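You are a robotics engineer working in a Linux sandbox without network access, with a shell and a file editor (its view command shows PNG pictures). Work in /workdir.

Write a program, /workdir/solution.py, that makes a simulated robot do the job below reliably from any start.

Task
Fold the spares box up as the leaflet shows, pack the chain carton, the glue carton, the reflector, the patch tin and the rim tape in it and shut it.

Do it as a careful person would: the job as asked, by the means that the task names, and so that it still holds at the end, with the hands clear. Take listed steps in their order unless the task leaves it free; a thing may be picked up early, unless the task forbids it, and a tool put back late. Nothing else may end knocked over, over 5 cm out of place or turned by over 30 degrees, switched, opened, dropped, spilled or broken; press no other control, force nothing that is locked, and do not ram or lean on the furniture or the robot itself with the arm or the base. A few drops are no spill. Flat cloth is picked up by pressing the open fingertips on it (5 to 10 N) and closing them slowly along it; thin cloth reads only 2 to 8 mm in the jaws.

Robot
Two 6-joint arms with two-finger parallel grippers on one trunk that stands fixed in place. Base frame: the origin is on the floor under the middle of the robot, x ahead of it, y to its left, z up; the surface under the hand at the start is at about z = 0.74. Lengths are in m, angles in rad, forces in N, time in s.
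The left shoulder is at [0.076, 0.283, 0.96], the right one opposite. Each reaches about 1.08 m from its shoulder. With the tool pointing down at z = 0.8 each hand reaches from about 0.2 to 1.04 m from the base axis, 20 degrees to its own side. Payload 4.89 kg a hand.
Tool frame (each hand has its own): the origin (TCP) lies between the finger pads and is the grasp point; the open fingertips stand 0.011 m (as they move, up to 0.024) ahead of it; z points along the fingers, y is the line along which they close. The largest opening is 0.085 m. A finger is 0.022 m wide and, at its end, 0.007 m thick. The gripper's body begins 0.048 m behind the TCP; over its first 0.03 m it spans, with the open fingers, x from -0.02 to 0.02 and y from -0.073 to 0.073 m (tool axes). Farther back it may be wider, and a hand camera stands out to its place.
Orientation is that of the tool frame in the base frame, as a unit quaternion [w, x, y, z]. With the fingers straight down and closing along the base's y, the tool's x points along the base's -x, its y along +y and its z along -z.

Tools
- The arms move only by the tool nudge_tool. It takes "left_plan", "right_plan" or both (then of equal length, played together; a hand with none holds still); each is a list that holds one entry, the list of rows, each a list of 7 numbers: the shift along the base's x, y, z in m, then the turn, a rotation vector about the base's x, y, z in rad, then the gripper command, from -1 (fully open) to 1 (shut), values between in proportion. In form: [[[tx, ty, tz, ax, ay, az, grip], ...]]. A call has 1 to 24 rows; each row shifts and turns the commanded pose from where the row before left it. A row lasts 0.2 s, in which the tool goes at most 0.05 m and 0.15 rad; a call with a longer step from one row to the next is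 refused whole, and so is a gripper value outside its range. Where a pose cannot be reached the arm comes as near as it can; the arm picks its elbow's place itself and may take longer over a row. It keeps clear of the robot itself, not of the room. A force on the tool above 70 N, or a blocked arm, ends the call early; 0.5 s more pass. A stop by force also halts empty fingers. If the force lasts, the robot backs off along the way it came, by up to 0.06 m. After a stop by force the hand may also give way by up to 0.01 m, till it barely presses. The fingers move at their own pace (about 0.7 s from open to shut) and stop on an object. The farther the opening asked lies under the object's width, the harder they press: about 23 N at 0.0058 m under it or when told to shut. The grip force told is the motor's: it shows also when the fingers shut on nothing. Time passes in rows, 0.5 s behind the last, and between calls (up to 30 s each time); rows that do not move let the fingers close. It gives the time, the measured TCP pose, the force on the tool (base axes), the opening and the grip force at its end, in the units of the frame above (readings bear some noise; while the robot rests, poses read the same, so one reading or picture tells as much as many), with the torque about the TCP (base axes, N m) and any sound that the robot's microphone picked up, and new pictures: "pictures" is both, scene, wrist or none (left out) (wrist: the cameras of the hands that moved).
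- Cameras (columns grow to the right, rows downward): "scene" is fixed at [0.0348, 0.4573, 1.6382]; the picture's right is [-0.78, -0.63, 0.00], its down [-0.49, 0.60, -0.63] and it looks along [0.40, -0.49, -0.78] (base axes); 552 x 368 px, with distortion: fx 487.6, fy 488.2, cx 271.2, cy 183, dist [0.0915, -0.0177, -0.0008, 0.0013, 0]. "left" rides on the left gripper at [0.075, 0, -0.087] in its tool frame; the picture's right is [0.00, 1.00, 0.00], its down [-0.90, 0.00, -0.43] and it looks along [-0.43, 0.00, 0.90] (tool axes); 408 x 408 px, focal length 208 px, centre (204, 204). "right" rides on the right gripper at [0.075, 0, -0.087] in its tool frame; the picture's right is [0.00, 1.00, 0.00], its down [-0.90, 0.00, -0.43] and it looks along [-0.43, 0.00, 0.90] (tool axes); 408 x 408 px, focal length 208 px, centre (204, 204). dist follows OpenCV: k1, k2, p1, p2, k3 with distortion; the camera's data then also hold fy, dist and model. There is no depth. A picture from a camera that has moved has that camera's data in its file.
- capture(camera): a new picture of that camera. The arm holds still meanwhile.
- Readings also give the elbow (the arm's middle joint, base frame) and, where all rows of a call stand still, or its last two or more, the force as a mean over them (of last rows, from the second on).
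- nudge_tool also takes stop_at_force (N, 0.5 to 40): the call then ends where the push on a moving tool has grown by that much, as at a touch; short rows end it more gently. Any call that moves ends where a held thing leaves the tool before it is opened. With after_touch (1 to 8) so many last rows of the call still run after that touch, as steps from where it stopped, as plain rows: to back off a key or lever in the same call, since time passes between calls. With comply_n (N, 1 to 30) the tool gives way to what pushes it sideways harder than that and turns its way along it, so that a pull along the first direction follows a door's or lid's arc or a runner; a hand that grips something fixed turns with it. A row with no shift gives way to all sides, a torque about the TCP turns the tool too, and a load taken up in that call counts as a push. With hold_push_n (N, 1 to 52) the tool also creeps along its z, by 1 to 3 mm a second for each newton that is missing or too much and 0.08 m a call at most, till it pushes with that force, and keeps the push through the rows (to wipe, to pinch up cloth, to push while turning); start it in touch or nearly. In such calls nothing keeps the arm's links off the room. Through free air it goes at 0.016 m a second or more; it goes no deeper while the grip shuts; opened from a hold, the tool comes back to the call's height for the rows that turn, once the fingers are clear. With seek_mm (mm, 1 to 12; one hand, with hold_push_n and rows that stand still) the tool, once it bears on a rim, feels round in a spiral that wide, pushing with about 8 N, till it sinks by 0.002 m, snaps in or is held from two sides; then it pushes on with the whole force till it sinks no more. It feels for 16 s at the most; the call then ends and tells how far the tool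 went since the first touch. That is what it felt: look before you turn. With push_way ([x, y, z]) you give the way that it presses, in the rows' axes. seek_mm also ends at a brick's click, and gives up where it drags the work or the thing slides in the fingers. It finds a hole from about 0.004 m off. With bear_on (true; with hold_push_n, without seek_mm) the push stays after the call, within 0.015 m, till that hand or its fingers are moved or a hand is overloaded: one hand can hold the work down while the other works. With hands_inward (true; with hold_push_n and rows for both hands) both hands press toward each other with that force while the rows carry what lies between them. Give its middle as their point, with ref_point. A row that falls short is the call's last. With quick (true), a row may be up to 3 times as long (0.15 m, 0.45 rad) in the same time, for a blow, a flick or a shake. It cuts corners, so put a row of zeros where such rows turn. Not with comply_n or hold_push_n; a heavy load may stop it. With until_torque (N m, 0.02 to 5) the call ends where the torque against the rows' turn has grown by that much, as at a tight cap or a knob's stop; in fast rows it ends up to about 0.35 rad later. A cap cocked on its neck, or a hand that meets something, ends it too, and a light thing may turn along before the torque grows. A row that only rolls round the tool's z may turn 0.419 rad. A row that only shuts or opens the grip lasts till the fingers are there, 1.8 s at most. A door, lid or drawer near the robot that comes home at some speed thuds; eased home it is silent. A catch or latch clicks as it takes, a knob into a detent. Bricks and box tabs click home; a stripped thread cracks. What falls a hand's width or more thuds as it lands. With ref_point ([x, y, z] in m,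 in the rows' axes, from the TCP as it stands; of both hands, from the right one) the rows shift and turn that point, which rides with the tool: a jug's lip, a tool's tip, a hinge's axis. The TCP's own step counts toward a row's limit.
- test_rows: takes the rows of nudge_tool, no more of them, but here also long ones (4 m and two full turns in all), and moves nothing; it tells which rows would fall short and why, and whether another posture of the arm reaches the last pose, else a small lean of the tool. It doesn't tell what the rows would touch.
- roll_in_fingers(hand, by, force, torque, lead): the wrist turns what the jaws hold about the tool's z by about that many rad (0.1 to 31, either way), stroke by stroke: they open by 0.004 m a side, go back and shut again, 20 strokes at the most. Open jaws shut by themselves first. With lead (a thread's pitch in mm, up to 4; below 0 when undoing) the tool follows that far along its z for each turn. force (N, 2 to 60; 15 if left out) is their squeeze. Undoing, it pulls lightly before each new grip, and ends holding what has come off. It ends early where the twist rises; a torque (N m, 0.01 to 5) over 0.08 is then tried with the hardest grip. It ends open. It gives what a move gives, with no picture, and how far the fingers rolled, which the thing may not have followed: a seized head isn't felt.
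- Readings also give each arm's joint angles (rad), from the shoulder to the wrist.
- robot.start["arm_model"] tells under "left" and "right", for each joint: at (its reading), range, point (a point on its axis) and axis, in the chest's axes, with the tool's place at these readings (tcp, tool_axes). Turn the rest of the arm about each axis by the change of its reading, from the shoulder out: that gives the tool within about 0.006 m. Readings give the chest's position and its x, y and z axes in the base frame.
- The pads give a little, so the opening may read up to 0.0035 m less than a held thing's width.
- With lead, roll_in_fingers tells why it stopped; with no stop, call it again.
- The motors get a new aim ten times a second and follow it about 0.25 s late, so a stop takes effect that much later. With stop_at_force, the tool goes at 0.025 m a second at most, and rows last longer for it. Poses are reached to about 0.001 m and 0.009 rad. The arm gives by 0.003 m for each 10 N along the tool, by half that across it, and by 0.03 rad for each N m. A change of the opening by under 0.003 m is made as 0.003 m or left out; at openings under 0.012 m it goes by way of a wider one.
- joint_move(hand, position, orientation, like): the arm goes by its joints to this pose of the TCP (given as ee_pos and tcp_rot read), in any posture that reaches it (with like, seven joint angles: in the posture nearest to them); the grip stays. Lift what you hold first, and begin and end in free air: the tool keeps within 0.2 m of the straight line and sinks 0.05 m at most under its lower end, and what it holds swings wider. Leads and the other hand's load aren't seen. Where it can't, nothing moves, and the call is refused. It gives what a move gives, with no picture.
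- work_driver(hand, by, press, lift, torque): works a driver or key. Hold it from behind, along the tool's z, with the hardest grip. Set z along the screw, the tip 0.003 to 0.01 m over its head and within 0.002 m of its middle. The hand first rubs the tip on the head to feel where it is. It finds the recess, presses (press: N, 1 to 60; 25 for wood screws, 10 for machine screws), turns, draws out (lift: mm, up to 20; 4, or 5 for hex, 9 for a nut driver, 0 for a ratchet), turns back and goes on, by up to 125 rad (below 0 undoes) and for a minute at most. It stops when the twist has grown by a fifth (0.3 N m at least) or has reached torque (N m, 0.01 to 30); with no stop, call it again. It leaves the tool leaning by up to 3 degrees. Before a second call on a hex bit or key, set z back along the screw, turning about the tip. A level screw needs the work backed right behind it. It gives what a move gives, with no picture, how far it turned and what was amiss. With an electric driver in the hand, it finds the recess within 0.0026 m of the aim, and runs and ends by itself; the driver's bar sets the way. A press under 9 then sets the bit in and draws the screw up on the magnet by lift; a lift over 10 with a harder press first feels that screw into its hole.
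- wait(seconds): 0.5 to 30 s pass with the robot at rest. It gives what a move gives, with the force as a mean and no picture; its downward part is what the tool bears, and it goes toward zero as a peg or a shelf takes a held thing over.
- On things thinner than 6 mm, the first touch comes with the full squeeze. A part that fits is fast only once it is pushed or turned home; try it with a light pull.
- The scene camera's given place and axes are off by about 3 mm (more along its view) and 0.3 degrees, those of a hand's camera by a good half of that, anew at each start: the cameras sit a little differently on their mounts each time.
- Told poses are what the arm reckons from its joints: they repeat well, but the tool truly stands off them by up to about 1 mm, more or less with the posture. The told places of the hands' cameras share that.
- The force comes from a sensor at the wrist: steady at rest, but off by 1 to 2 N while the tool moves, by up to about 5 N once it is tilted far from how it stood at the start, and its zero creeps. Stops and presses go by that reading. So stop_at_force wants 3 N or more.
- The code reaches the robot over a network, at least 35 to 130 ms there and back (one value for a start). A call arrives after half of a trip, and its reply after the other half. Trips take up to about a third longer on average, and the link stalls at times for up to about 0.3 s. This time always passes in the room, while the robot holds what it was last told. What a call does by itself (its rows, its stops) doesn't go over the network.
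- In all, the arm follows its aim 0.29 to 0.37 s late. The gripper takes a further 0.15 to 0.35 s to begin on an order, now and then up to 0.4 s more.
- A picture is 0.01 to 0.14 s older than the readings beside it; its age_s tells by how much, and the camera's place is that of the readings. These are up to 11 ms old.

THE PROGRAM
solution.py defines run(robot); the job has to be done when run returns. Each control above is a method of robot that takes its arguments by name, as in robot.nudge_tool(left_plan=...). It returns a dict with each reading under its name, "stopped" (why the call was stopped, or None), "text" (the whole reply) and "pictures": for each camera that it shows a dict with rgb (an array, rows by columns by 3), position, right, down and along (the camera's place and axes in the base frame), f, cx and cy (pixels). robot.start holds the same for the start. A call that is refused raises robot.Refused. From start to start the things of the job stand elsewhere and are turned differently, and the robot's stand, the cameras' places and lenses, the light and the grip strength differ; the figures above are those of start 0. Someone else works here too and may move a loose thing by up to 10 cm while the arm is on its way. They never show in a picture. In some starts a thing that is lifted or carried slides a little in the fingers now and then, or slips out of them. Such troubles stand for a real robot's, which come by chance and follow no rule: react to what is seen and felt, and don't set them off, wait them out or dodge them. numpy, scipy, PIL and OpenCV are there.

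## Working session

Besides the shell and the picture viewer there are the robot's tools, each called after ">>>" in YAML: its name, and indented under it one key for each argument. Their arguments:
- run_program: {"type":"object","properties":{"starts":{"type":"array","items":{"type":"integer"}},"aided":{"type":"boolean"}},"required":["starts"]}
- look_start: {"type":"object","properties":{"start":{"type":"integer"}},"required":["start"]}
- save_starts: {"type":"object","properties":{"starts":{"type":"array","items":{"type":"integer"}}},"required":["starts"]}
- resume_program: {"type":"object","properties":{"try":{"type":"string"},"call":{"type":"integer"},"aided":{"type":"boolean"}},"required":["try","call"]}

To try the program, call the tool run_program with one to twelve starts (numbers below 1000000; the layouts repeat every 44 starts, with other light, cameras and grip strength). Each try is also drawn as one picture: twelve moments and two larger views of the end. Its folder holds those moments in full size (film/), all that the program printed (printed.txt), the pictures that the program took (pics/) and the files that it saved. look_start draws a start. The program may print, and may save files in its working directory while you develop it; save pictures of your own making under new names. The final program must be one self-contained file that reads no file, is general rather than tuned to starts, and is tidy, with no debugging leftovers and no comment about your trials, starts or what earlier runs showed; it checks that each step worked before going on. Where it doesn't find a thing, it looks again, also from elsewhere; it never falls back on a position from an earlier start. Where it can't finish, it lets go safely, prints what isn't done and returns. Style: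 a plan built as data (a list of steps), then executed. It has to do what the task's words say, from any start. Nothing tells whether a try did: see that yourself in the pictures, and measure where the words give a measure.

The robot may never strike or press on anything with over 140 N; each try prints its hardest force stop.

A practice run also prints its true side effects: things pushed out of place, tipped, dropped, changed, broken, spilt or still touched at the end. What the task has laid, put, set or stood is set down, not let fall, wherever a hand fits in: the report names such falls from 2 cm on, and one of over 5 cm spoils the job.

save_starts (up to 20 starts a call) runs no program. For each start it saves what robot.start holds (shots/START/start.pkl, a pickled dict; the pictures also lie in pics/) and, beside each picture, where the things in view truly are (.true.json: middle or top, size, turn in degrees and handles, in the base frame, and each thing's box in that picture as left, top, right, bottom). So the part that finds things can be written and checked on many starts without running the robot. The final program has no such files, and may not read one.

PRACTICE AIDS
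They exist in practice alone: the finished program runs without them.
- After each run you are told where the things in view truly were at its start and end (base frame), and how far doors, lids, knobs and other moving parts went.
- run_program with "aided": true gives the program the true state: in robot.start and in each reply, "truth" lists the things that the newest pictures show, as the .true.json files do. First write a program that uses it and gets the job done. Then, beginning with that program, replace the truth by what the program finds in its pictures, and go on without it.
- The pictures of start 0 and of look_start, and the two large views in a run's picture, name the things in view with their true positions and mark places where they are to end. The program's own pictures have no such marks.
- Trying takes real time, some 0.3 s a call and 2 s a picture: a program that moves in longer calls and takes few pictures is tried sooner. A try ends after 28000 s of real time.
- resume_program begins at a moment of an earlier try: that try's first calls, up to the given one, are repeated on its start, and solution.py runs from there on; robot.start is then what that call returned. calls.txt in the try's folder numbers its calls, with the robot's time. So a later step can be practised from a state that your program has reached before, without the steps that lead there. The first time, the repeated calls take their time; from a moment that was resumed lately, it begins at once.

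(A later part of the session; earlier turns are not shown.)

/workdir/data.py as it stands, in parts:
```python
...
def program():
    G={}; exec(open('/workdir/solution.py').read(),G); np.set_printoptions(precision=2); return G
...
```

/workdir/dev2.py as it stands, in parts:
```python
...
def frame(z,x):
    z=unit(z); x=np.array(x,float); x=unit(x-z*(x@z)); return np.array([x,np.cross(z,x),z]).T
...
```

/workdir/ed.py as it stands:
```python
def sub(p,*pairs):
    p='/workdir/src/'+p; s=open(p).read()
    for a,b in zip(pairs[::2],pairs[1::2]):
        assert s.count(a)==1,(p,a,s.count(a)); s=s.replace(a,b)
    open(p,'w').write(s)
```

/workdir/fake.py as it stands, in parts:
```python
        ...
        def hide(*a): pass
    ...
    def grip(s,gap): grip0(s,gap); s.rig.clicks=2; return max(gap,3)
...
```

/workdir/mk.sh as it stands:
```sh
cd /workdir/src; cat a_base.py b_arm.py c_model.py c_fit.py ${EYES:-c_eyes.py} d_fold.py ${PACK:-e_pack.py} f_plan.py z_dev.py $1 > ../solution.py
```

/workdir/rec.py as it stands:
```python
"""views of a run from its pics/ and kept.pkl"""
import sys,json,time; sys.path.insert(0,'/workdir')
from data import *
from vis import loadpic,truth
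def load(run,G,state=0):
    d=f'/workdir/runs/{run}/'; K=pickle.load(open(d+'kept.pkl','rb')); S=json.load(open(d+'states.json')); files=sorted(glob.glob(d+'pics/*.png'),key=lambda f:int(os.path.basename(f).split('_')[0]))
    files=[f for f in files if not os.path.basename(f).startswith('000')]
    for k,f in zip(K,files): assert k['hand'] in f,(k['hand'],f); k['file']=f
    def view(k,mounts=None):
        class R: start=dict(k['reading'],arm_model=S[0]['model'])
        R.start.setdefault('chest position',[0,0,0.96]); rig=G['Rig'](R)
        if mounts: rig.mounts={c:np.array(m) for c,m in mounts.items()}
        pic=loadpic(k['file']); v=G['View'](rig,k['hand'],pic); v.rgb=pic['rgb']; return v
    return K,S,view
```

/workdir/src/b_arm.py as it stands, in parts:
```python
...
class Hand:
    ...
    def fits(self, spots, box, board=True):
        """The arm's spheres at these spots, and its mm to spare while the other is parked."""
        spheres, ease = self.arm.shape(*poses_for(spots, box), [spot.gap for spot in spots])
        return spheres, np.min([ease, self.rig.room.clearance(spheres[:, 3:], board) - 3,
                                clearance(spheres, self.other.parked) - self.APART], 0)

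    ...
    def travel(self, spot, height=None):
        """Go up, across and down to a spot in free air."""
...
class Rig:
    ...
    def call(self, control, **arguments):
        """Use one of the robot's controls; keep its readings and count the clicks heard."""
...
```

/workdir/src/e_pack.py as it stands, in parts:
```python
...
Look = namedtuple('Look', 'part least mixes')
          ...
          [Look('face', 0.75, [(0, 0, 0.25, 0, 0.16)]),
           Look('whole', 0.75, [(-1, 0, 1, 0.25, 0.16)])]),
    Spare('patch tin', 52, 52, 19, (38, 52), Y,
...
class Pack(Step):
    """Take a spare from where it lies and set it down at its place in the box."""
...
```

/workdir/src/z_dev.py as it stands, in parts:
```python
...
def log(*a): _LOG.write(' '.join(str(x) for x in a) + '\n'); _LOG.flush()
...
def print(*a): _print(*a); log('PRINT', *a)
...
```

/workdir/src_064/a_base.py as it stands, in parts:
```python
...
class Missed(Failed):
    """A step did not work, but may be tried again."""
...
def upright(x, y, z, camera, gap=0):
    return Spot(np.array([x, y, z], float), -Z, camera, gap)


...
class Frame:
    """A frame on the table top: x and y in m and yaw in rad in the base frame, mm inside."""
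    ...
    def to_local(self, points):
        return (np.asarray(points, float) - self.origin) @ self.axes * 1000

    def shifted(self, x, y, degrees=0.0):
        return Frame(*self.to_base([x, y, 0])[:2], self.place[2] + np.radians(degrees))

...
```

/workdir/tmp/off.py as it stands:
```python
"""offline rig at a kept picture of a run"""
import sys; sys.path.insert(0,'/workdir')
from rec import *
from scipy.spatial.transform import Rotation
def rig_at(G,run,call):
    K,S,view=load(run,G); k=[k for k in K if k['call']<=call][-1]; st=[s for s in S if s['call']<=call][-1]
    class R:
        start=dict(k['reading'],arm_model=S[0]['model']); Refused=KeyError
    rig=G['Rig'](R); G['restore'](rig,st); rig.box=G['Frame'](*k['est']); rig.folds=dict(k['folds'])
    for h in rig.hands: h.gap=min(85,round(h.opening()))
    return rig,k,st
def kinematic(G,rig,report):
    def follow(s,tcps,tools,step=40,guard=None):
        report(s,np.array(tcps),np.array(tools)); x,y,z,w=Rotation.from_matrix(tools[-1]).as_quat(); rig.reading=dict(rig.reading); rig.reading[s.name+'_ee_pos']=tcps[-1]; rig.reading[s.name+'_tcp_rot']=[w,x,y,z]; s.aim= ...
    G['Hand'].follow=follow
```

View /workdir/tmp/a.png

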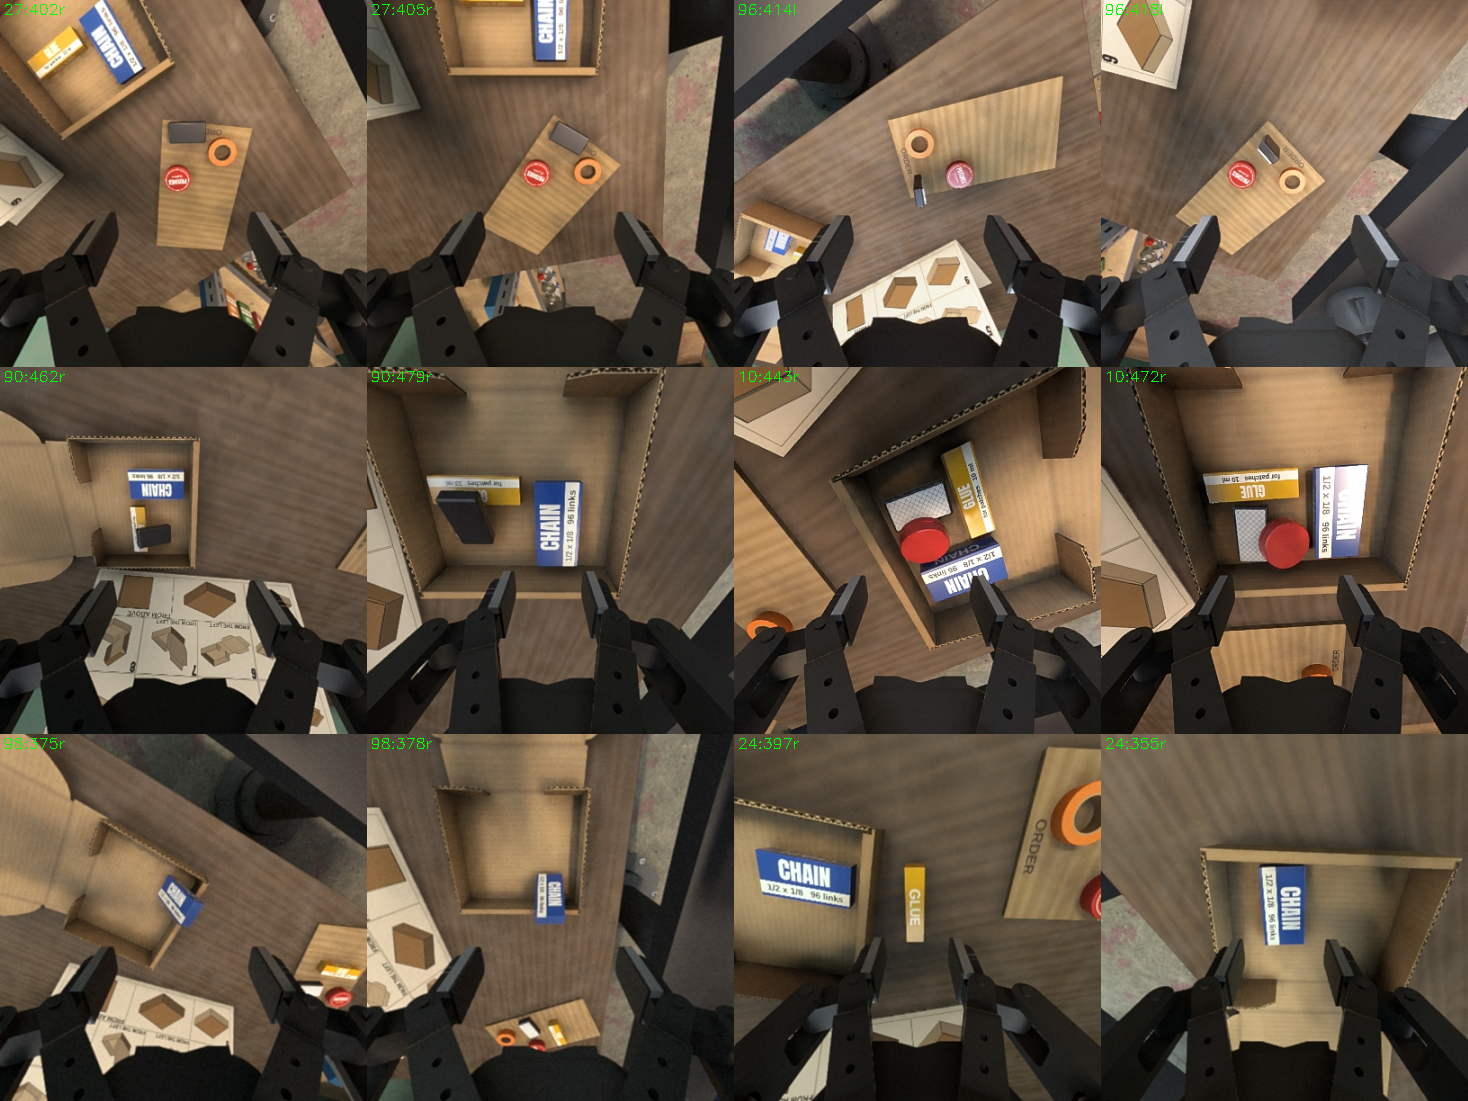

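```bash
cd /workdir/tmp; cat > y8.py <<'P'
from off import *
import copy
from multiprocessing import Pool
G=program(); Frame=G['Frame']; Look=G['Look']; R=G['SPARES'][2]
V={'chroma':[(-1,0,1,0.25,0.16)],'dark':[(-0.25,0,0,0,1)],'both':[(-1,0,1,0.25,0.16),(-1,0,0,0.9,0.16)],'mix':[(-0.6,0,0.3,0.1,0.6)],'mix2':[(-0.6,0,0.45,0.1,0.4)],'mix3':[(-1,0,0.7,0.3,0.25)]}
cases=[('063_start490',(450,453,457,460,463,466)),('063_start525',(429,432,436)),('065_start527',(402,405,409,412)),('065_start490',(462,465,469,472))]
def one(a):
    run,c=a; K,S,view=load(run,G); rig,k,st=rig_at(G,run,c); k=[q for q in K if q['call']==c][0]; t=k['T'].get('reflector')
    if not t: return ''
    true=Frame(*t['centre'][:2],np.radians(t['yaw'])); out=[]; rig.origins['reflector']=1
    for n,m in V.items():
        sp=R._replace(looks=[Look('whole',0.05,m)]); G['SPARES'][2]=sp; o=''
        for neg in (0,1):
            v=view(k,st['mounts'])
            if neg: v.hide({'a':G['block'](76,48,18,0)},true)
            best=[0]; f0=G['_fit']
            def fit(*a,**kw):
                r=f0(*a,**kw); best[0]=max(best[0],r.share*(r.count>20)); return r
            G['fit']=fit; r=G['_sight'](rig,v,sp,true.shifted(30,-20,20),160)
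            o+=f"{best[0]:.2f}"+('' if neg else f" e{np.linalg.norm(true.to_local(rig.spares['reflector'].frame.origin)[:2]) if r else 99:<3.0f}/")
        out.append(o)
    return f'{run[-3:]} {c} '+' | '.join(out)
print(list(V))
with Pool(2) as p:
    for l in p.imap(one,[(r,c) for r,cs in cases for c in cs]): print(l)
P
time OMP_NUM_THREADS=1 python3 y8.py 2>&1 | cut -c1-200
```

```text
['chroma', 'dark', 'both', 'mix', 'mix2', 'mix3']
490 450 0.94 e2  /0.00 | 0.29 e137/0.29 | 0.92 e2  /0.41 | 0.97 e1  /0.31 | 0.84 e1  /0.31 | 0.98 e0  /0.00
490 453 0.79 e1  /0.00 | 0.11 e177/0.11 | 0.80 e1  /0.43 | 0.80 e1  /0.00 | 0.88 e1  /0.26 | 0.93 e1  /0.00
490 457 0.60 e8  /0.02 | 0.51 e2  /0.31 | 0.93 e0  /0.10 | 0.64 e3  /0.32 | 0.63 e2  /0.24 | 0.93 e1  /0.23
490 460 0.77 e3  /0.00 | 0.32 e142/0.32 | 0.93 e1  /0.16 | 0.93 e1  /0.33 | 0.77 e2  /0.33 | 0.95 e1  /0.27
490 463 0.92 e2  /0.00 | 0.29 e136/0.29 | 0.93 e1  /0.40 | 0.96 e1  /0.31 | 0.83 e1  /0.31 | 0.97 e0  /0.12
490 466 0.87 e0  /0.00 | 0.06 e180/0.06 | 0.87 e0  /0.47 | 0.82 e1  /0.01 | 0.86 e1  /0.25 | 0.94 e1  /0.07
525 429 0.97 e8  /0.43 | 0.67 e217/0.67 | 0.90 e2  /0.20 | 0.99 e3  /0.69 | 0.99 e14 /0.00 | 0.99 e3  /0.29
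525 432 0.70 e5  /0.32 | 0.43 e99 /0.43 | 0.96 e4  /0.32 | 0.90 e1  /0.32 | 0.75 e4  /0.31 | 0.98 e2  /0.31
525 436 0.89 e4  /0.43 | 0.29 e110/0.29 | 0.99 e3  /0.38 | 0.99 e2  /0.43 | 0.77 e4  /0.38 | 0.99 e2  /0.38
527 402 0.52 e3  /0.49 | 0.84 e1  /0.32 | 0.53 e3  /0.33 | 0.84 e2  /0.32 | 0.60 e2  /0.33 | 0.44 e3  /0.30
527 405 0.49 e3  /0.13 | 0.34 e167/0.34 | 0.49 e3  /0.31 | 0.86 e2  /0.47 | 0.61 e3  /0.50 | 0.63 e3  /0.70
527 409 0.43 e4  /0.36 | 0.45 e206/0.44 | 0.44 e3  /0.00 | 0.42 e206/0.42 | 0.46 e4  /0.38 | 0.43 e6  /0.39
527 412 0.45 e3  /0.71 | 0.90 e2  /0.33 | 0.45 e3  /0.35 | 0.75 e1  /0.12 | 0.60 e2  /0.46 | 0.52 e3  /0.28
490 462 0.52 e11 /0.84 | 0.69 e126/0.69 | 0.60 e6  /0.62 | 0.66 e3  /0.71 | 0.57 e7  /0.90 | 0.56 e6  /0.21
490 465 0.60 e7  /0.00 | 1.00 e3  /0.57 | 0.90 e4  /0.21 | 0.99 e3  /0.58 | 0.90 e4  /0.51 | 0.88 e4  /0.58
490 469 0.61 e10 /0.00 | 0.49 e118/0.49 | 0.38 e108/0.38 | 1.00 e6  /0.61 | 0.99 e8  /0.61 | 0.75 e9  /0.64
490 472 0.48 e10 /0.91 | 0.66 e139/0.66 | 0.62 e8  /0.83 | 0.73 e7  /0.69 | 0.59 e7  /0.00 | 0.55 e8  /0.26
real	0m37.775s
user	1m10.402s
sys	0m0.290s
```

```bash
cd /workdir; python3 - <<'P'
from ed import sub
sub('e_pack.py',"Look('whole', 0.75, [(-1, 0, 1, 0.25, 0.16)])","Look('whole', 0.75, [(-0.6, 0, 0.3, 0.1, 0.6)])")
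P
cat > tmp/drop2.py <<'P'

_pick = Pack.pick
def pick(self, rig, hand, grasp):
    _pick(self, rig, hand, grasp)
    if not SCEN.get(self.spare.name): return
    where, x, y, a = SCEN[self.spare.name].pop(0); name = self.spare.name; rig.origins.setdefault(name, rig.spares[name])
    f = (rig.box if where == 'box' else rig.room.board).shifted(x, y, a); cams = [f.axes @ (s * X) @ rig.box.axes for s in (1, -1)]
    spots = [upright(*rig.box.to_local(f.origin)[:2], 80, c, hand.gap) for c in cams]
    hand.travel(spots[hand.fits(spots, rig.box)[1].argmax()], height=80); g = hand.gap; hand.grip(min(85, g + 20)); hand.grip(g); T = {}
    for c in (hand.name, 'scene'): T.update({t['name']: t for t in rig.call('capture', camera=c)['truth']})
    t = T.get(name); log('  DROP', name, where, x, y, a, t and (rig.box.to_local(t['centre']).round(), round((t['yaw'] - np.degrees(rig.box.place[2])) % 180)))
    rig.misses[self] = 0
    raise Missed(f'the {name} slipped out of the fingers')
Pack.pick = pick
P
cat > tmp/s1.py <<'P'
SCEN = {'chain carton': [('board', 5, -28, 150), ('box', -30, -128, 5), ('box', 48, -106, 115)]}
P
cat tmp/s1.py tmp/drop2.py > tmp/sx.py; python3 res.py 065_start524 'pre pack the chain' 6 tmp/sx.py
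```

```text
065_start524 323 pre pack the chain carton
```

>>> resume_program:
  try: "065_start524"
  call: 323
  aided: true

```text
start 524: the program ran to its end; ended at 1070 s after 148 calls; force stops 0; side effects: spares chain was dropped, not set down; chain carton was let fall 8 cm into its place; picture: runs/066_start524/film.png
truly, at the start (base frame, m): spares box middle [0.566, -0.248, 0.741], turned 177.0 degrees; chain carton middle [0.616, 0.261, 0.76], turned -15.0 degrees; spares box inside top [0.566, -0.249, 0.743], turned 177.0 degrees; glue carton middle [0.599, 0.193, 0.759], turned -22.0 degrees; reflector middle [0.535, 0.146, 0.758], turned -13.0 degrees; patch tin middle [0.613, 0.103, 0.758], turned -8.0 degrees; rim tape middle [0.523, 0.068, 0.757], turned -18.0 degrees; box leaflet middle [0.841, -0.271, 0.873], turned -93.0 degrees; spares box left side middle [0.694, -0.255, 0.741], turned to 0.0 degrees (shut 90.0, open 0.0); spares box left front ear middle [0.701, -0.138, 0.741], turned to -0.0 degrees (shut 90.0, open 0.0); spares box left back ear middle [0.687, -0.373, 0.741], turned to 0.0 degrees (shut 90.0, open 0.0); spares box front wall middle [0.573, -0.13, 0.741], turned to -0.0 degrees (shut 90.0, open 0.0); spares box back wall middle [0.559, -0.366, 0.741], turned to -0.0 degrees (shut 90.0, open 0.0); spares box wall top middle [0.575, -0.1, 0.741], turned to -0.0 degrees (shut 90.0, open 0.0); spares box inner wall middle [0.577, -0.07, 0.741], turned to -0.0 degrees (shut 90.0, open 0.0); spares board middle [0.582, 0.154, 0.744], turned -18.0 degrees
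truly, at the end (base frame, m): spares box middle [0.539, -0.199, 0.741], turned 177.0 degrees; chain carton middle [0.618, -0.087, 0.751], turned 177.0 degrees; spares box inside top [0.539, -0.201, 0.743], turned 177.0 degrees; glue carton middle [0.599, 0.193, 0.759], turned -22.0 degrees; reflector middle [0.534, 0.148, 0.758], turned -13.0 degrees; patch tin middle [0.611, 0.104, 0.758], turned -8.0 degrees; rim tape middle [0.523, 0.068, 0.757], turned -18.0 degrees; spares box lid flap middle [0.523, -0.515, 0.844], turned to 9.7 degrees (shut 90.0, open 0.0); spares box right lid wing middle [0.41, -0.416, 0.794], turned to 0.0 degrees (shut 90.0, open 0.0); spares box lid middle [0.528, -0.419, 0.793], turned to 11.4 degrees (shut 90.0, open 0.0)
truly, parts that move: spares box left side turns from 90 (shut) to 0 (open) degrees: 0 at the start, 0 to 153.5 on the way, 89 at the end; spares box left front ear turns from 90 (shut) to 0 (open) degrees: -0 at the start, -54.3 to 163.5 on the way, 89.6 at the end; spares box left back ear turns from 90 (shut) to 0 (open) degrees: 0 at the start, -54.3 to 163.7 on the way, 90.8 at the end; spares box front wall turns from 90 (shut) to 0 (open) degrees: -0 at the start, -0.2 to 90.5 on the way, 89.5 at the end; spares box back wall turns from 90 (shut) to 0 (open) degrees: -0 at the start, -0.2 to 90 on the way, 14.6 at the end; spares box wall top turns from 90 (shut) to 0 (open) degrees: -0 at the start, -0.3 to 86.1 on the way, 80.3 at the end; spares box inner wall turns from 90 (shut) to 0 (open) degrees: -0 at the start, -0 to 122.5 on the way, 98.8 at the end; spares box right lid wing turns from 90 (shut) to 0 (open) degrees: 0 at the start, 0 to 0.1 on the way, 0 at the end
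Trying again, as the chain carton slipped out of the fingers.
Trying again, as the chain carton slipped out of the fingers.
Trying again, as the fingers do not get round the chain carton.
Trying again, as the chain carton is not between the fingers.
Trying again, as the chain carton is not between the fingers.
Stopped the chain carton is not between the fingers
```

```bash
cd /workdir; ls; wc -l src/* final_v2.py; tail -60 runs/066_start524/log.txt
```

```text
data.py
dev.py
dev2.py
diag.py
ed.py
exp.py
fake.py
final.sh
final_v1.py
final_v2.py
fk.sh
kin.py
kv.py
lg.sh
lh.sh
log.txt
mk.sh
model.py
montage.py
pics
plan_dev.py
rec.py
res.py
runs
shots
solution.py
src
src_046
src_055
src_056
src_063
src_064
start0
steps.py
stitch.py
tmp
vis.py
   101 src/a_base.py
   376 src/b_arm.py
   139 src/c_eyes.py
    37 src/c_eyes0.py
   193 src/c_fit.py
    61 src/c_model.py
   507 src/d_fold.py
   242 src/e_pack.py
    26 src/e_pack0.py
   240 src/f_plan.py
   110 src/z_dev.py
  1826 final_v2.py
  3858 total
> pack the chain carton r sp77 calls 323 327
  DROP chain carton board 5 -28 150 (array([ 129., -349.,   39.]), 156)
  sight 349 chain carton [ 1.3 -8.8  1.7] z 9 true 28 0.67
PRINT Trying again, as the chain carton slipped out of the fingers.
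  seen  | true nbe=91 l=9 bw=11 fbe=91 ns=89 f=10 fs=89
> pack the chain carton r sp77 calls 355 355
  sight 358 chain carton [-4.2 -0.3 -2.4] z 19 true 28 0.41
  DROP chain carton box -30 -128 5 (array([ -26., -127.,   11.]), 0)
PRINT Trying again, as the chain carton slipped out of the fingers.
  seen  | true wt=86
  slide r [0. 0.] 24
> pack the chain carton r sp77 calls 379 395
PRINT Trying again, as the fingers do not get round the chain carton.
  seen  | true 
  slide r [ -0. -25.] 0
> pack the chain carton r sp77 calls 408 424
PRINT Trying again, as the chain carton is not between the fingers.
  seen  | true 
> pack the chain carton r sp77 calls 441 441
PRINT Trying again, as the chain carton is not between the fingers.
  seen  | true bw=14 wt=83
> pack the chain carton r sp77 calls 457 457
PRINT Stopped the chain carton is not between the fingers
END t 1070 calls 471 look mean [-0.5 -0.9 -0. ] sd [0.3 0.6 0.1] nbe=91 l=9 bw=14 fbe=91 ns=89 f=10 fs=89 wt=83
```

```bash
cd /workdir; cat src/e_pack.py
```

```text
# ---------------------------------------------------------------- packing

# How a part of a thing shows. At least a certain share of its outline has to be seen. Each mix
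# weighs the red, green and blue of a pixel against those of the wood, and gives the level from
# which on the pixel counts as part of the thing, and the most that it counts.
Look = namedtuple('Look', 'part least mixes')

# Where a thing lies, and at what height it rests.
Lying = namedtuple('Lying', 'frame z')


class Spare(namedtuple('Spare', 'name length width height place camera looks')):
    """A thing to pack, with its place in the box and the side for the camera there."""

    @property
    def is_round(self):
        return self.length == self.width

    def shape(self, z, part='whole'):
        """The thing or a part of it, when it rests at that height."""
        top = z + self.height
        if part == 'face':
            return {part: block(self.length - 6, self.width - 6, 0.1, top)}
        if part == 'ring':
            sector = np.array([25 * X, 25 * heading(20), 16 * heading(20), 16 * X]) + top * Z
            return {angle: prism(sector @ turn(np.radians(angle) * Z).T, -0.1 * Z)
                    for angle in range(0, 360, 20)}
        if self.is_round:
            return {part: disc(self.width, self.height, z)}
        return {part: block(self.length, self.width, self.height, z)}

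    def sought(self, rig, look, z):
        """How the thing looks beside the wood of the board and the card of the lid."""
        grid = np.array(list(product(span(-75, 75, 10), span(-140, 140, 10), [6])))
        wood = np.vstack([rig.room.board.to_base(grid), rig.box.to_base(grid + 140 * Y)])
        mixes = np.float32(look.mixes)

        def tint(view):
            tones = [*sample(view.logs, view.project(wood)), np.nanmedian(view.logs, (0, 1))]
            logs = view.logs - np.nanmedian(tones, 0)
            return np.clip((logs @ mixes[:, :3].T - mixes[:, 3]).max(-1), 0, mixes[:, 4].max())

        return Sought(self.name, self.shape(z, look.part), tint, 2, look.least)

    def packed(self, box):
        return Lying(box.shifted(*self.place, 90 * (self.camera @ Y)), CARD)


PALE = (-1, 1, 0, 0.05, 0.16)
SPARES = [
    Spare('chain carton', 90, 46, 22, (40, -26), Y, [Look('whole', 0.58, [PALE])]),
    Spare('glue carton', 86, 26, 20, (-43, 10), X,
          [Look('whole', 0.6, [PALE, (0, 1, -1, 0.08, 0.16), (0, 0.5, 0, 0.08, 0.16)])]),
    Spare('reflector', 64, 36, 18, (-42, -41), Y,
          [Look('face', 0.75, [(0, 0, 0.25, 0, 0.16)]),
           Look('whole', 0.75, [(-0.6, 0, 0.3, 0.1, 0.6)])]),
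    Spare('patch tin', 52, 52, 19, (38, 52), Y,
          [Look('whole', 0.42, [(1, -2, 1, 0.35, 0.16), (0, 0, 0.4, 0.12, 0.16)])]),
    Spare('rim tape', 50, 50, 17, (-38, 54), Y,
          [Look('ring', 0.45, [(0.8, 0, 0, -0.1, 0.4), (0.9, -0.3, -0.3, -0.08, 0.4)])]),
]


def is_in_box(rig, frame):
    return (np.abs(rig.box.to_local(frame.origin)[:2]) < [SIDE, BACK]).all()


def ground_at(rig, frame):
    """The height of what lies under a place: the board, the box's floor or the table."""
    if (np.abs(rig.room.board.to_local(frame.origin)[:2]) < [88, 153]).all():
        return 9
    return CARD if is_in_box(rig, frame) else 0


def others(rig, spare):
    """The other spares whose places are known, as solids with their frames."""
    places = {**rig.spares, **{other.name: other.packed(rig.box) for other in rig.packed}}
    return [(other.shape(places[other.name].z), places[other.name].frame)
            for other in SPARES if other is not spare and other.name in places]


def rims(rig, spare, box):
    """Specks along the edges of the other spares and the top of the box's walls."""
    return np.vstack([specks(box, TRAY), *(
        specks(frame, edge_points(*ring, ring[0]))
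        for solid, frame in others(rig, spare) for ring in solid['whole'])])


def heights(rig, spare, frame):
    """The heights at which a spare may rest: on the ground, or on what it overlaps."""
    u, v, _ = np.abs(frame.to_local(rims(rig, spare, rig.box)[:, :3])).T
    inside = np.minimum(spare.length / 2 - u, spare.width / 2 - v)
    overlap = (spare.width / 2 - np.hypot(u, v) if spare.is_round else inside).max()
    is_propped = overlap > 4 and spare.name in rig.origins
    return [ground_at(rig, frame) + z for z in ((0, 10, 20, 30) if is_propped else (0,))]


def sight(rig, view, spare, near, reach, strict=1):
    """Note where a spare lies if the view shows it within so many mm of a place."""
    view = deepcopy(view)
    for shape, frame in [*others(rig, spare), (LEAFLET.shape, rig.room.leaflet)]:
        view.hide(shape, frame)
    turns = [0] if spare.is_round else span(-90, 90, 6)
    wide, close = span(-reach, reach, 4), span(-12, 12, 4)
    for look in spare.looks:
        look = look._replace(least=strict * look.least)
        sought = spare.sought(rig, look, ground_at(rig, near))
        rough = search([view], sought.tint, sought.shape, near, turns, wide, wide, 8)
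        fits = {z: locate([view], spare.sought(rig, look, z), rough, turns, close, close)
                for z in heights(rig, spare, rough)}
        z = max(filter(fits.get, fits), key=lambda z: fits[z].share, default=None)
        if z is not None:
            rig.spares[spare.name] = Lying(fits[z].frame, z)
            return True
    return False


def find_spares(rig, hand, spares, near):
    """Find spares round a place, if need be from several sides and then less strictly."""
    sides = (None, 160), (Y, 160), (-Y, 320), (X, 320)
    for strict, (facing, reach) in product((1, 0.8), sides):
        go_looking(rig, hand, rig.box.to_local(near.origin), facing)
        view, = snapshots(rig, hand.name)
        spares = [spare for spare in spares if not sight(rig, view, spare, near, reach, strict)]
        if not spares:
            return
    raise Failed(f'the {spares[0].name} is nowhere to be seen')


class Pack(Step):
    """Take a spare from where it lies and set it down at its place in the box."""
    CARRY = 80

    def __init__(self, number, spare):
        super().__init__(number)
        self.title, self.spare = f'pack the {spare.name}', spare

    def ways(self):
        return [(self.spare.camera,), (-self.spare.camera,)]

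    def spots(self, camera):
        return [upright(*self.spare.place, z, camera, self.spare.width) for z in (CARD + 4, 160)]

    def room_away(self, rig, hand, box):
        return self.grasp(rig, hand, box)[1]

    def grasp(self, rig, hand, box):
        """The roomiest grasp of the spare, in its own frame, and the arm's mm to spare there."""
        spare, (frame, z) = self.spare, rig.spares[self.spare.name]
        spots = [upright(0, 0, z + 4, heading(angle), spare.width + slack)
                 for slack in (18, 10) for angle in range(0, 360, 30 if spare.is_round else 180)]
        spheres, room = hand.fits(spots, frame, board=False)
        room = np.minimum(room, hand.fits([raised(spot, 100) for spot in spots], frame)[1])
        fingers = clearance(spheres, rims(rig, spare, rig.box if is_in_box(rig, frame) else box)) + 4
        merit = np.minimum(room, 30) + 4 * np.minimum(fingers, 10) + [spot.gap for spot in spots]
        room = np.where(fingers > 0, room, 0)
        best = np.where(room > 0, merit, -np.inf).argmax()
        return spots[best], room[best]

    def on_spare(self, rig, grasp, lying):
        """A grasp in the box's frame, so high that the fingertips end there once shut."""
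        growth = 1000 * (tip_length(self.spare.width) - tip_length(grasp.gap))
        tip = rig.box.to_local(lying.frame.to_base((lying.z + 4 + growth) * Z))
        return grasp._replace(tip=tip, camera=lying.frame.axes @ grasp.camera @ rig.box.axes)

    def check_held(self, hand):
        if not -7 < hand.opening() - self.spare.width < 8:
            raise Missed(f'the {self.spare.name} is not between the fingers')

    def pick(self, rig, hand, grasp):
        """Take the spare, after a last look from just above."""
        spare, lying = self.spare, rig.spares[self.spare.name]
        hover = raised(self.on_spare(rig, grasp, lying), 100)
        hand.travel(hover)
        if not sight(rig, *snapshots(rig, hand.name), spare, lying.frame, 12) and (
                not rig.misses[self]):
            raise Missed(f'the {spare.name} is not where it was')
        spot = self.on_spare(rig, grasp, rig.spares[spare.name])
        if spot.camera @ hover.camera < 0.9:
            raise Missed(f'the {spare.name} has been turned')
        hand.move(raised(spot, max(65, spot.tip[2] + 40)))
        if hand.move(spot, step=5, guard=7):
            if hand.tip()[2] > spot.tip[2] + 8 and rig.misses[self] < 2:
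                raise Missed(f'the fingers do not get round the {spare.name}')
            hand.move(raised(spot, hand.tip()[2] + 3))
        hand.grip(spare.width - 12)
        self.check_held(hand)
        hand.carrying = spare.name

    def lower(self, hand, spot, height):
        """Feel down with the spare until it rests; tell whether it has got as low as a spot."""
        z = spot.tip[2]
        hand.move(raised(spot, height))
        touch = (hand.touch(raised(spot, z + 25), guard=6, step=5)
                 or hand.touch(raised(spot, z - 6), step=2))
        self.check_held(hand)
        return touch is None or touch < z + 11

    def put_back(self, rig, hand, grasp, why):
        """Set the spare down where it was first taken from."""
        spot = self.on_spare(rig, grasp._replace(gap=hand.gap), rig.origins[self.spare.name])
        hand.travel(raised(spot, OVER_TRAY), height=OVER_TRAY)
        self.lower(hand, spot, OVER_TRAY)
        raise Missed(f'the {self.spare.name} {why}')

    def carry(self, rig, hand, camera):
        """Bring the spare to its place, unless it is held askew or something is in its way."""
        grasp, _ = self.grasp(rig, hand, rig.box)
        self.pick(rig, hand, grasp)
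        lying = rig.spares[self.spare.name]
        rig.origins.setdefault(self.spare.name, lying)
        if lying.z > ground_at(rig, lying.frame) + 9:
            self.put_back(rig, hand, grasp, 'did not lie flat')
        place = self.spots(camera)[0]._replace(gap=hand.gap)
        hand.travel(raised(place, self.CARRY), height=self.CARRY)
        self.check_held(hand)
        seen = fit(snapshots(rig, hand.name), card_tint, panels, rig.box, rig.folds)
        if seen.share < 0.7 or seen.frame.distance(rig.box) > 13:
            look(rig, hand)
            hand.travel(raised(place, self.CARRY), height=self.CARRY)
        if not self.lower(hand, place, self.CARRY):
            self.put_back(rig, hand, grasp, 'does not go down to the floor')

    def do(self, rig, hand, camera):
        try:
            self.carry(rig, hand, camera)
        except Missed:
            near = rig.box.shifted(*hand.tip()[:2])
            hand.let_go()
            find_spares(rig, hand, [self.spare], near)
            raise
        hand.carrying = None
        hand.grip(self.spare.width + 7)
        hand.rise(110)

    def check(self, rig, hand):
        """The spare was felt to rest on the floor; it must have stayed behind there."""
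        if abs(hand.opening() - hand.gap) > 2.5:
            raise Missed(f'the {self.spare.name} has not been let go')
        rig.packed.append(self.spare)
```

```bash
cd /workdir; cat src/f_plan.py; cat tmp/s1.py tmp/drop2.py; cat runs/066_start524/log.txt | head -30
```

```text
# ---------------------------------------------------------------- who does what, and where

# The mm that the arms have to spare, the working hand, its way, and where the other one holds.
Setup = namedtuple('Setup', 'spare hand way pin')


@lru_cache
def pin_spots(step):
    """The leaning fingers that can hold the box for a step without touching its card."""
    spots = [Spot(np.array([x, y, 9.0]), -0.8 * heading(lean) - Z, -heading(lean))
             for (x, y), lean in product(step.pins, range(0, 360, 30))]
    box = Frame(0, 0, 0)
    free = clearance(grippers(*poses_for(spots, box), 0), specks(box, step.card)) > 4
    return [spot for spot, is_free in zip(spots, free) if is_free]


def holding(hand, step, box, pins):
    """The arm's spheres at each pin and above it, and its mm to spare; none if it is in the way."""
    down, room = hand.fits(pins, box)
    up, room_up = hand.fits([raised(pin, step.headroom) for pin in pins], box)
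    free = (room_up > 0) & (clearance(down, specks(box, step.card)) > 4)
    return down, up, room * free


def setups(rig, step, box, pins=None):
    """The ways to do a step with the box in that place, each with its mm to spare."""
    for hand in (rig.right, rig.left):
        candidates = pin_spots(step) if step.pins and pins is None else (pins or {}).get(hand.other)
        holder = None
        for way in step.ways() if step.room_away(rig, hand, box) > 0 else ():
            spots = step.spots(*way)
            spots += [raised(spots[end], step.headroom) for end in (0, -1)]
            arm, spare = hand.fits(spots, box)
            spare, helping = spare.min(), step.helper_spots(*way)
            if spare < 0 or not hand.arm.rolls_freely(*poses_for(spots[:-2], box)):
                continue
            if helping:
                helper, room = hand.other.fits(helping[0], box)
                meanwhile = hand.fits(helping[1], box)[0]
                spare = min(spare, room.min(), clearance(helper, meanwhile).min() - Hand.APART)
            if spare > rig.margin and not step.pins:
                yield Setup(spare, hand, way, None)
            elif spare > rig.margin and candidates:
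                down, up, room = holder = holder or holding(hand.other, step, box, candidates)
                usable = [i for i, pin in enumerate(candidates)
                          if room[i] > 0 and step.allows(hand, pin.tip[:2], *way)]
                if not usable:
                    continue
                room = np.minimum(room[usable], clearance(down[usable], arm) - Hand.APART)
                if helping:
                    room = np.minimum(room, clearance(up[usable], meanwhile) - Hand.APART)
                if room.max() > rig.margin:
                    pin = candidates[usable[room.argmax()]]
                    yield Setup(min(spare, room.max()), hand, way, pin)


def best_setup(rig, step):
    """The roomiest way to do a step now; a hand that already holds the box stays if it can."""
    held = {hand: [hand.pin] for hand in rig.hands if hand.pin is not None and step.pins and any(
        np.allclose(np.r_[hand.pin.tip, hand.pin.along], np.r_[pin.tip, pin.along])
        for pin in pin_spots(step))}
    options = [setup for setup in setups(rig, step, rig.box, held) if setup.spare > 4]
    return max(options or setups(rig, step, rig.box), default=None,
               key=lambda setup: min(setup.spare, step.room_away(rig, setup.hand, rig.box), 25))


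def hold(rig, hand, pin):
    """Pin the box to the table; the other hand looks on in case the box has moved."""
    rig.park()
    for _ in range(3):
        hand.travel(raised(pin, rig.headroom))
        if has_moved(rig, hand.other):
            return False
        hand.move(raised(pin, 75))
        height = hand.touch(raised(pin, 0), guard=5, step=3)
        if height is not None and height < 16:
            rig.wait(0.5)
            hand.pin, hand.unloaded = pin, hand.force()
            hand.bear()
            hand.bear()
            if pin.tip[1] > BACK + WALL:
                rig.folds.update({'back wall': 0, 'lid': 0})
            return not has_moved(rig, hand.other, stay=True)
    raise Failed('the box cannot be held down')


def side_grips(rig):
    """Grips on the top of a side wall that stands."""
    return [upright(sign * (SIDE + 1.5), 0, 32, camera, 30)
            for name, sign in (('near side', 1), ('far side', -1)) for camera in (Y, -Y)
            if rig.folds.get(name, 0) > 80]


def choose_place(rig, steps):
    """A place near by for as many as may be of the next steps, with a hand and a grip; or None."""
    moves = sorted(product(span(-90, 75, 15), span(-175, 200, 25), span(-40, 40, 8)),
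                   key=lambda move: np.hypot(move[0], 0.6 * move[1]) + 1.5 * abs(move[2]))
    outline = footprint(rig.folds)
    order, best = list(steps), (0, None)

    def room_at(box):
        return rig.room.clearance(specks(box, outline))

    def support(box):
        """By how many mm the floor and the lid's middle lie well within the table's edge."""
        points = [[SIDE, FRONT, 0], [SIDE, BACK, 0], [50, 230, 0], [10, 360, 0]]
        return rig.room.table.to_local(box.to_base(points))[:, 0].min() - 10

    def possible(step, box):
        return any(setup.spare > rig.margin + 4 for setup in setups(rig, step, box))

    for move in moves:
        box = rig.box.shifted(*move)
        if support(box) < min(0, support(rig.box)) or room_at(box) < 6 or min(
                room_at(rig.box.toward(box, t)) for t in (0.3, 0.6)) < min(4, room_at(rig.box)):
            continue
        lacking = next((step for step in order if not possible(step, box)), None)
        if lacking:
            order.sort(key=lambda step: step is not lacking)
            if steps.index(lacking) <= best[0]:
                continue
        count = next((i for i, step in enumerate(steps) if lacking and not possible(step, box)),
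                     len(steps))
        grips = [(min(hand.fits([grip, raised(grip, 110)], place)[1].min()
                      for place in (rig.box, box)), hand, grip)
                 for hand in rig.hands for grip in side_grips(rig)]
        spare, hand, grip = max(grips, key=lambda option: option[0], default=(0, None, None))
        if count > best[0] and spare > 0:
            best = count, (box, hand, grip)
            if not lacking:
                break
    return best[1]


def slide(rig, box, hand, grip):
    """Take the box by a side wall and slide it to a new place."""
    rig.park()
    if has_moved(rig, hand):
        return
    hand.travel(raised(grip, 70))
    if not hand.move(grip, step=5, guard=6) and 1.5 < hand.grip(0) < 6:
        poses = [poses_for([grip._replace(gap=0)], rig.box.toward(box, t))
                 for t in np.linspace(0, 1, 12)]
        hand.follow(*map(np.concatenate, zip(*poses)), step=8)
        rig.box = box
    hand.grip(30)
    look(rig, hand)


def make_way(rig, step):
    """Choose a place for the left hand to park in which it keeps no hand from a step."""
    for x, y in ((0.33, 0.42), (0.45, 0.45), (0.55, 0.35), (0.33, 0.42)):
        is_free = rig.left.set_home(x, y) > 40 or x < 0.4
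        if is_free and any(step.room_away(rig, hand, rig.box) > 0 for hand in rig.hands):
            return


def prepare(rig, todo):
    """Get the box and the holding hand ready for the next step; return it and its setup."""
    make_way(rig, todo[0])
    for _ in range(10):
        for step in todo:
            setup = step.number == todo[0].number and best_setup(rig, step)
            if setup:
                break
        else:
            stage = [step for step in todo if step.headroom == todo[0].headroom]
            place = choose_place(rig, stage)
            if place:
                slide(rig, *place)
            elif rig.margin > -4:
                rig.margin -= 4
            else:
                raise Failed(f'there is no room for the hands to {todo[0].title}')
            continue
        holder = setup.hand.other
        if setup.pin is None:
            (rig if holder.pin else holder).park()
            return step, setup
        if setup.pin is holder.pin or hold(rig, holder, setup.pin):
            return step, setup
    raise Failed('the box does not stay where it is needed')


# ---------------------------------------------------------------- the job

# The steps in the leaflet's order; those that share a number may be done in any order.
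PLAN = [
    FoldUp(1, 'near side', [(SIDE, y) for y in (0, 35, -35)], X, 53.5, top=163, seconds=8),
    FoldUp(1, 'far side', [(-SIDE, y) for y in (0, 35, -35)], -X, 53.5, top=163, seconds=8),
    FoldEar(2, 'far', 'back'),
    FoldEar(2, 'far', 'front'),
    FoldEar(2, 'near', 'back'),
    FoldEar(2, 'near', 'front'),
    CurlFront(3),
    LockFront(4),
    RaiseBack(5),
    *(Pack(number, spare) for number, spare in enumerate(SPARES, 6)),
    FoldUp(11, 'far wing', [(-WING, y) for y in (250, 215, 280)], -X, 46, top=160, seconds=4),
    FoldUp(11, 'near wing', [(WING, y) for y in (250, 215, 280)], X, 46, top=160, seconds=4),
    FoldUp(11, 'flap', [(x, BACK + WALL + LID) for x in (0, -35, 35)], Y, 44.8, top=125, seconds=4,
           rest=70),
    LiftLid(12),
    ShutLid(13),
]


def carry_out(rig, todo):
    """Do the steps and strike each off once it is checked; try a missed one again."""
    missed = None
    while todo:
        step = todo[0]
        try:
            if missed:
                missed.take_stock(rig)
            step, setup = prepare(rig, todo)
            step.do(rig, setup.hand, *setup.way)
            step.check(rig, setup.hand)
            todo.remove(step)
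            rig.margin, missed = 0, None
        except Missed as miss:
            missed = step
            rig.misses[step] += 1
            if rig.misses[step] > 4:
                raise
            print(f'Trying again, as {miss}.')
            rig.let_go()


def run(robot):
    """Do the job; whatever comes of it, end with both hands free and away from the box."""
    rig, todo = Rig(robot), list(PLAN)
    try:
        survey(rig)
        find_spares(rig, rig.left, sorted(SPARES, key=lambda spare: -spare.width), rig.room.board)
        carry_out(rig, todo)
        print('The box is folded, packed and shut.')
    except Exception as failure:
        print(f'Stopped, as {failure}. Not done:', '; '.join(step.title for step in todo))
    rig.let_go()
SCEN = {'chain carton': [('board', 5, -28, 150), ('box', -30, -128, 5), ('box', 48, -106, 115)]}

_pick = Pack.pick
def pick(self, rig, hand, grasp):
    _pick(self, rig, hand, grasp)
    if not SCEN.get(self.spare.name): return
    where, x, y, a = SCEN[self.spare.name].pop(0); name = self.spare.name; rig.origins.setdefault(name, rig.spares[name])
    f = (rig.box if where == 'box' else rig.room.board).shifted(x, y, a); cams = [f.axes @ (s * X) @ rig.box.axes for s in (1, -1)]
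    spots = [upright(*rig.box.to_local(f.origin)[:2], 80, c, hand.gap) for c in cams]
    hand.travel(spots[hand.fits(spots, rig.box)[1].argmax()], height=80); g = hand.gap; hand.grip(min(85, g + 20)); hand.grip(g); T = {}
    for c in (hand.name, 'scene'): T.update({t['name']: t for t in rig.call('capture', camera=c)['truth']})
    t = T.get(name); log('  DROP', name, where, x, y, a, t and (rig.box.to_local(t['centre']).round(), round((t['yaw'] - np.degrees(rig.box.place[2])) % 180)))
    rig.misses[self] = 0
    raise Missed(f'the {name} slipped out of the fingers')
Pack.pick = pick
> pack the chain carton r sp77 calls 323 327
  DROP chain carton board 5 -28 150 (array([ 129., -349.,   39.]), 156)
  sight 349 chain carton [ 1.3 -8.8  1.7] z 9 true 28 0.67
PRINT Trying again, as the chain carton slipped out of the fingers.
  seen  | true nbe=91 l=9 bw=11 fbe=91 ns=89 f=10 fs=89
> pack the chain carton r sp77 calls 355 355
  sight 358 chain carton [-4.2 -0.3 -2.4] z 19 true 28 0.41
  DROP chain carton box -30 -128 5 (array([ -26., -127.,   11.]), 0)
PRINT Trying again, as the chain carton slipped out of the fingers.
  seen  | true wt=86
  slide r [0. 0.] 24
> pack the chain carton r sp77 calls 379 395
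PRINT Trying again, as the fingers do not get round the chain carton.
  seen  | true 
  slide r [ -0. -25.] 0
> pack the chain carton r sp77 calls 408 424
PRINT Trying again, as the chain carton is not between the fingers.
  seen  | true 
> pack the chain carton r sp77 calls 441 441
PRINT Trying again, as the chain carton is not between the fingers.
  seen  | true bw=14 wt=83
> pack the chain carton r sp77 calls 457 457
PRINT Stopped the chain carton is not between the fingers
END t 1070 calls 471 look mean [-0.5 -0.9 -0. ] sd [0.3 0.6 0.1] nbe=91 l=9 bw=14 fbe=91 ns=89 f=10 fs=89 wt=83
```

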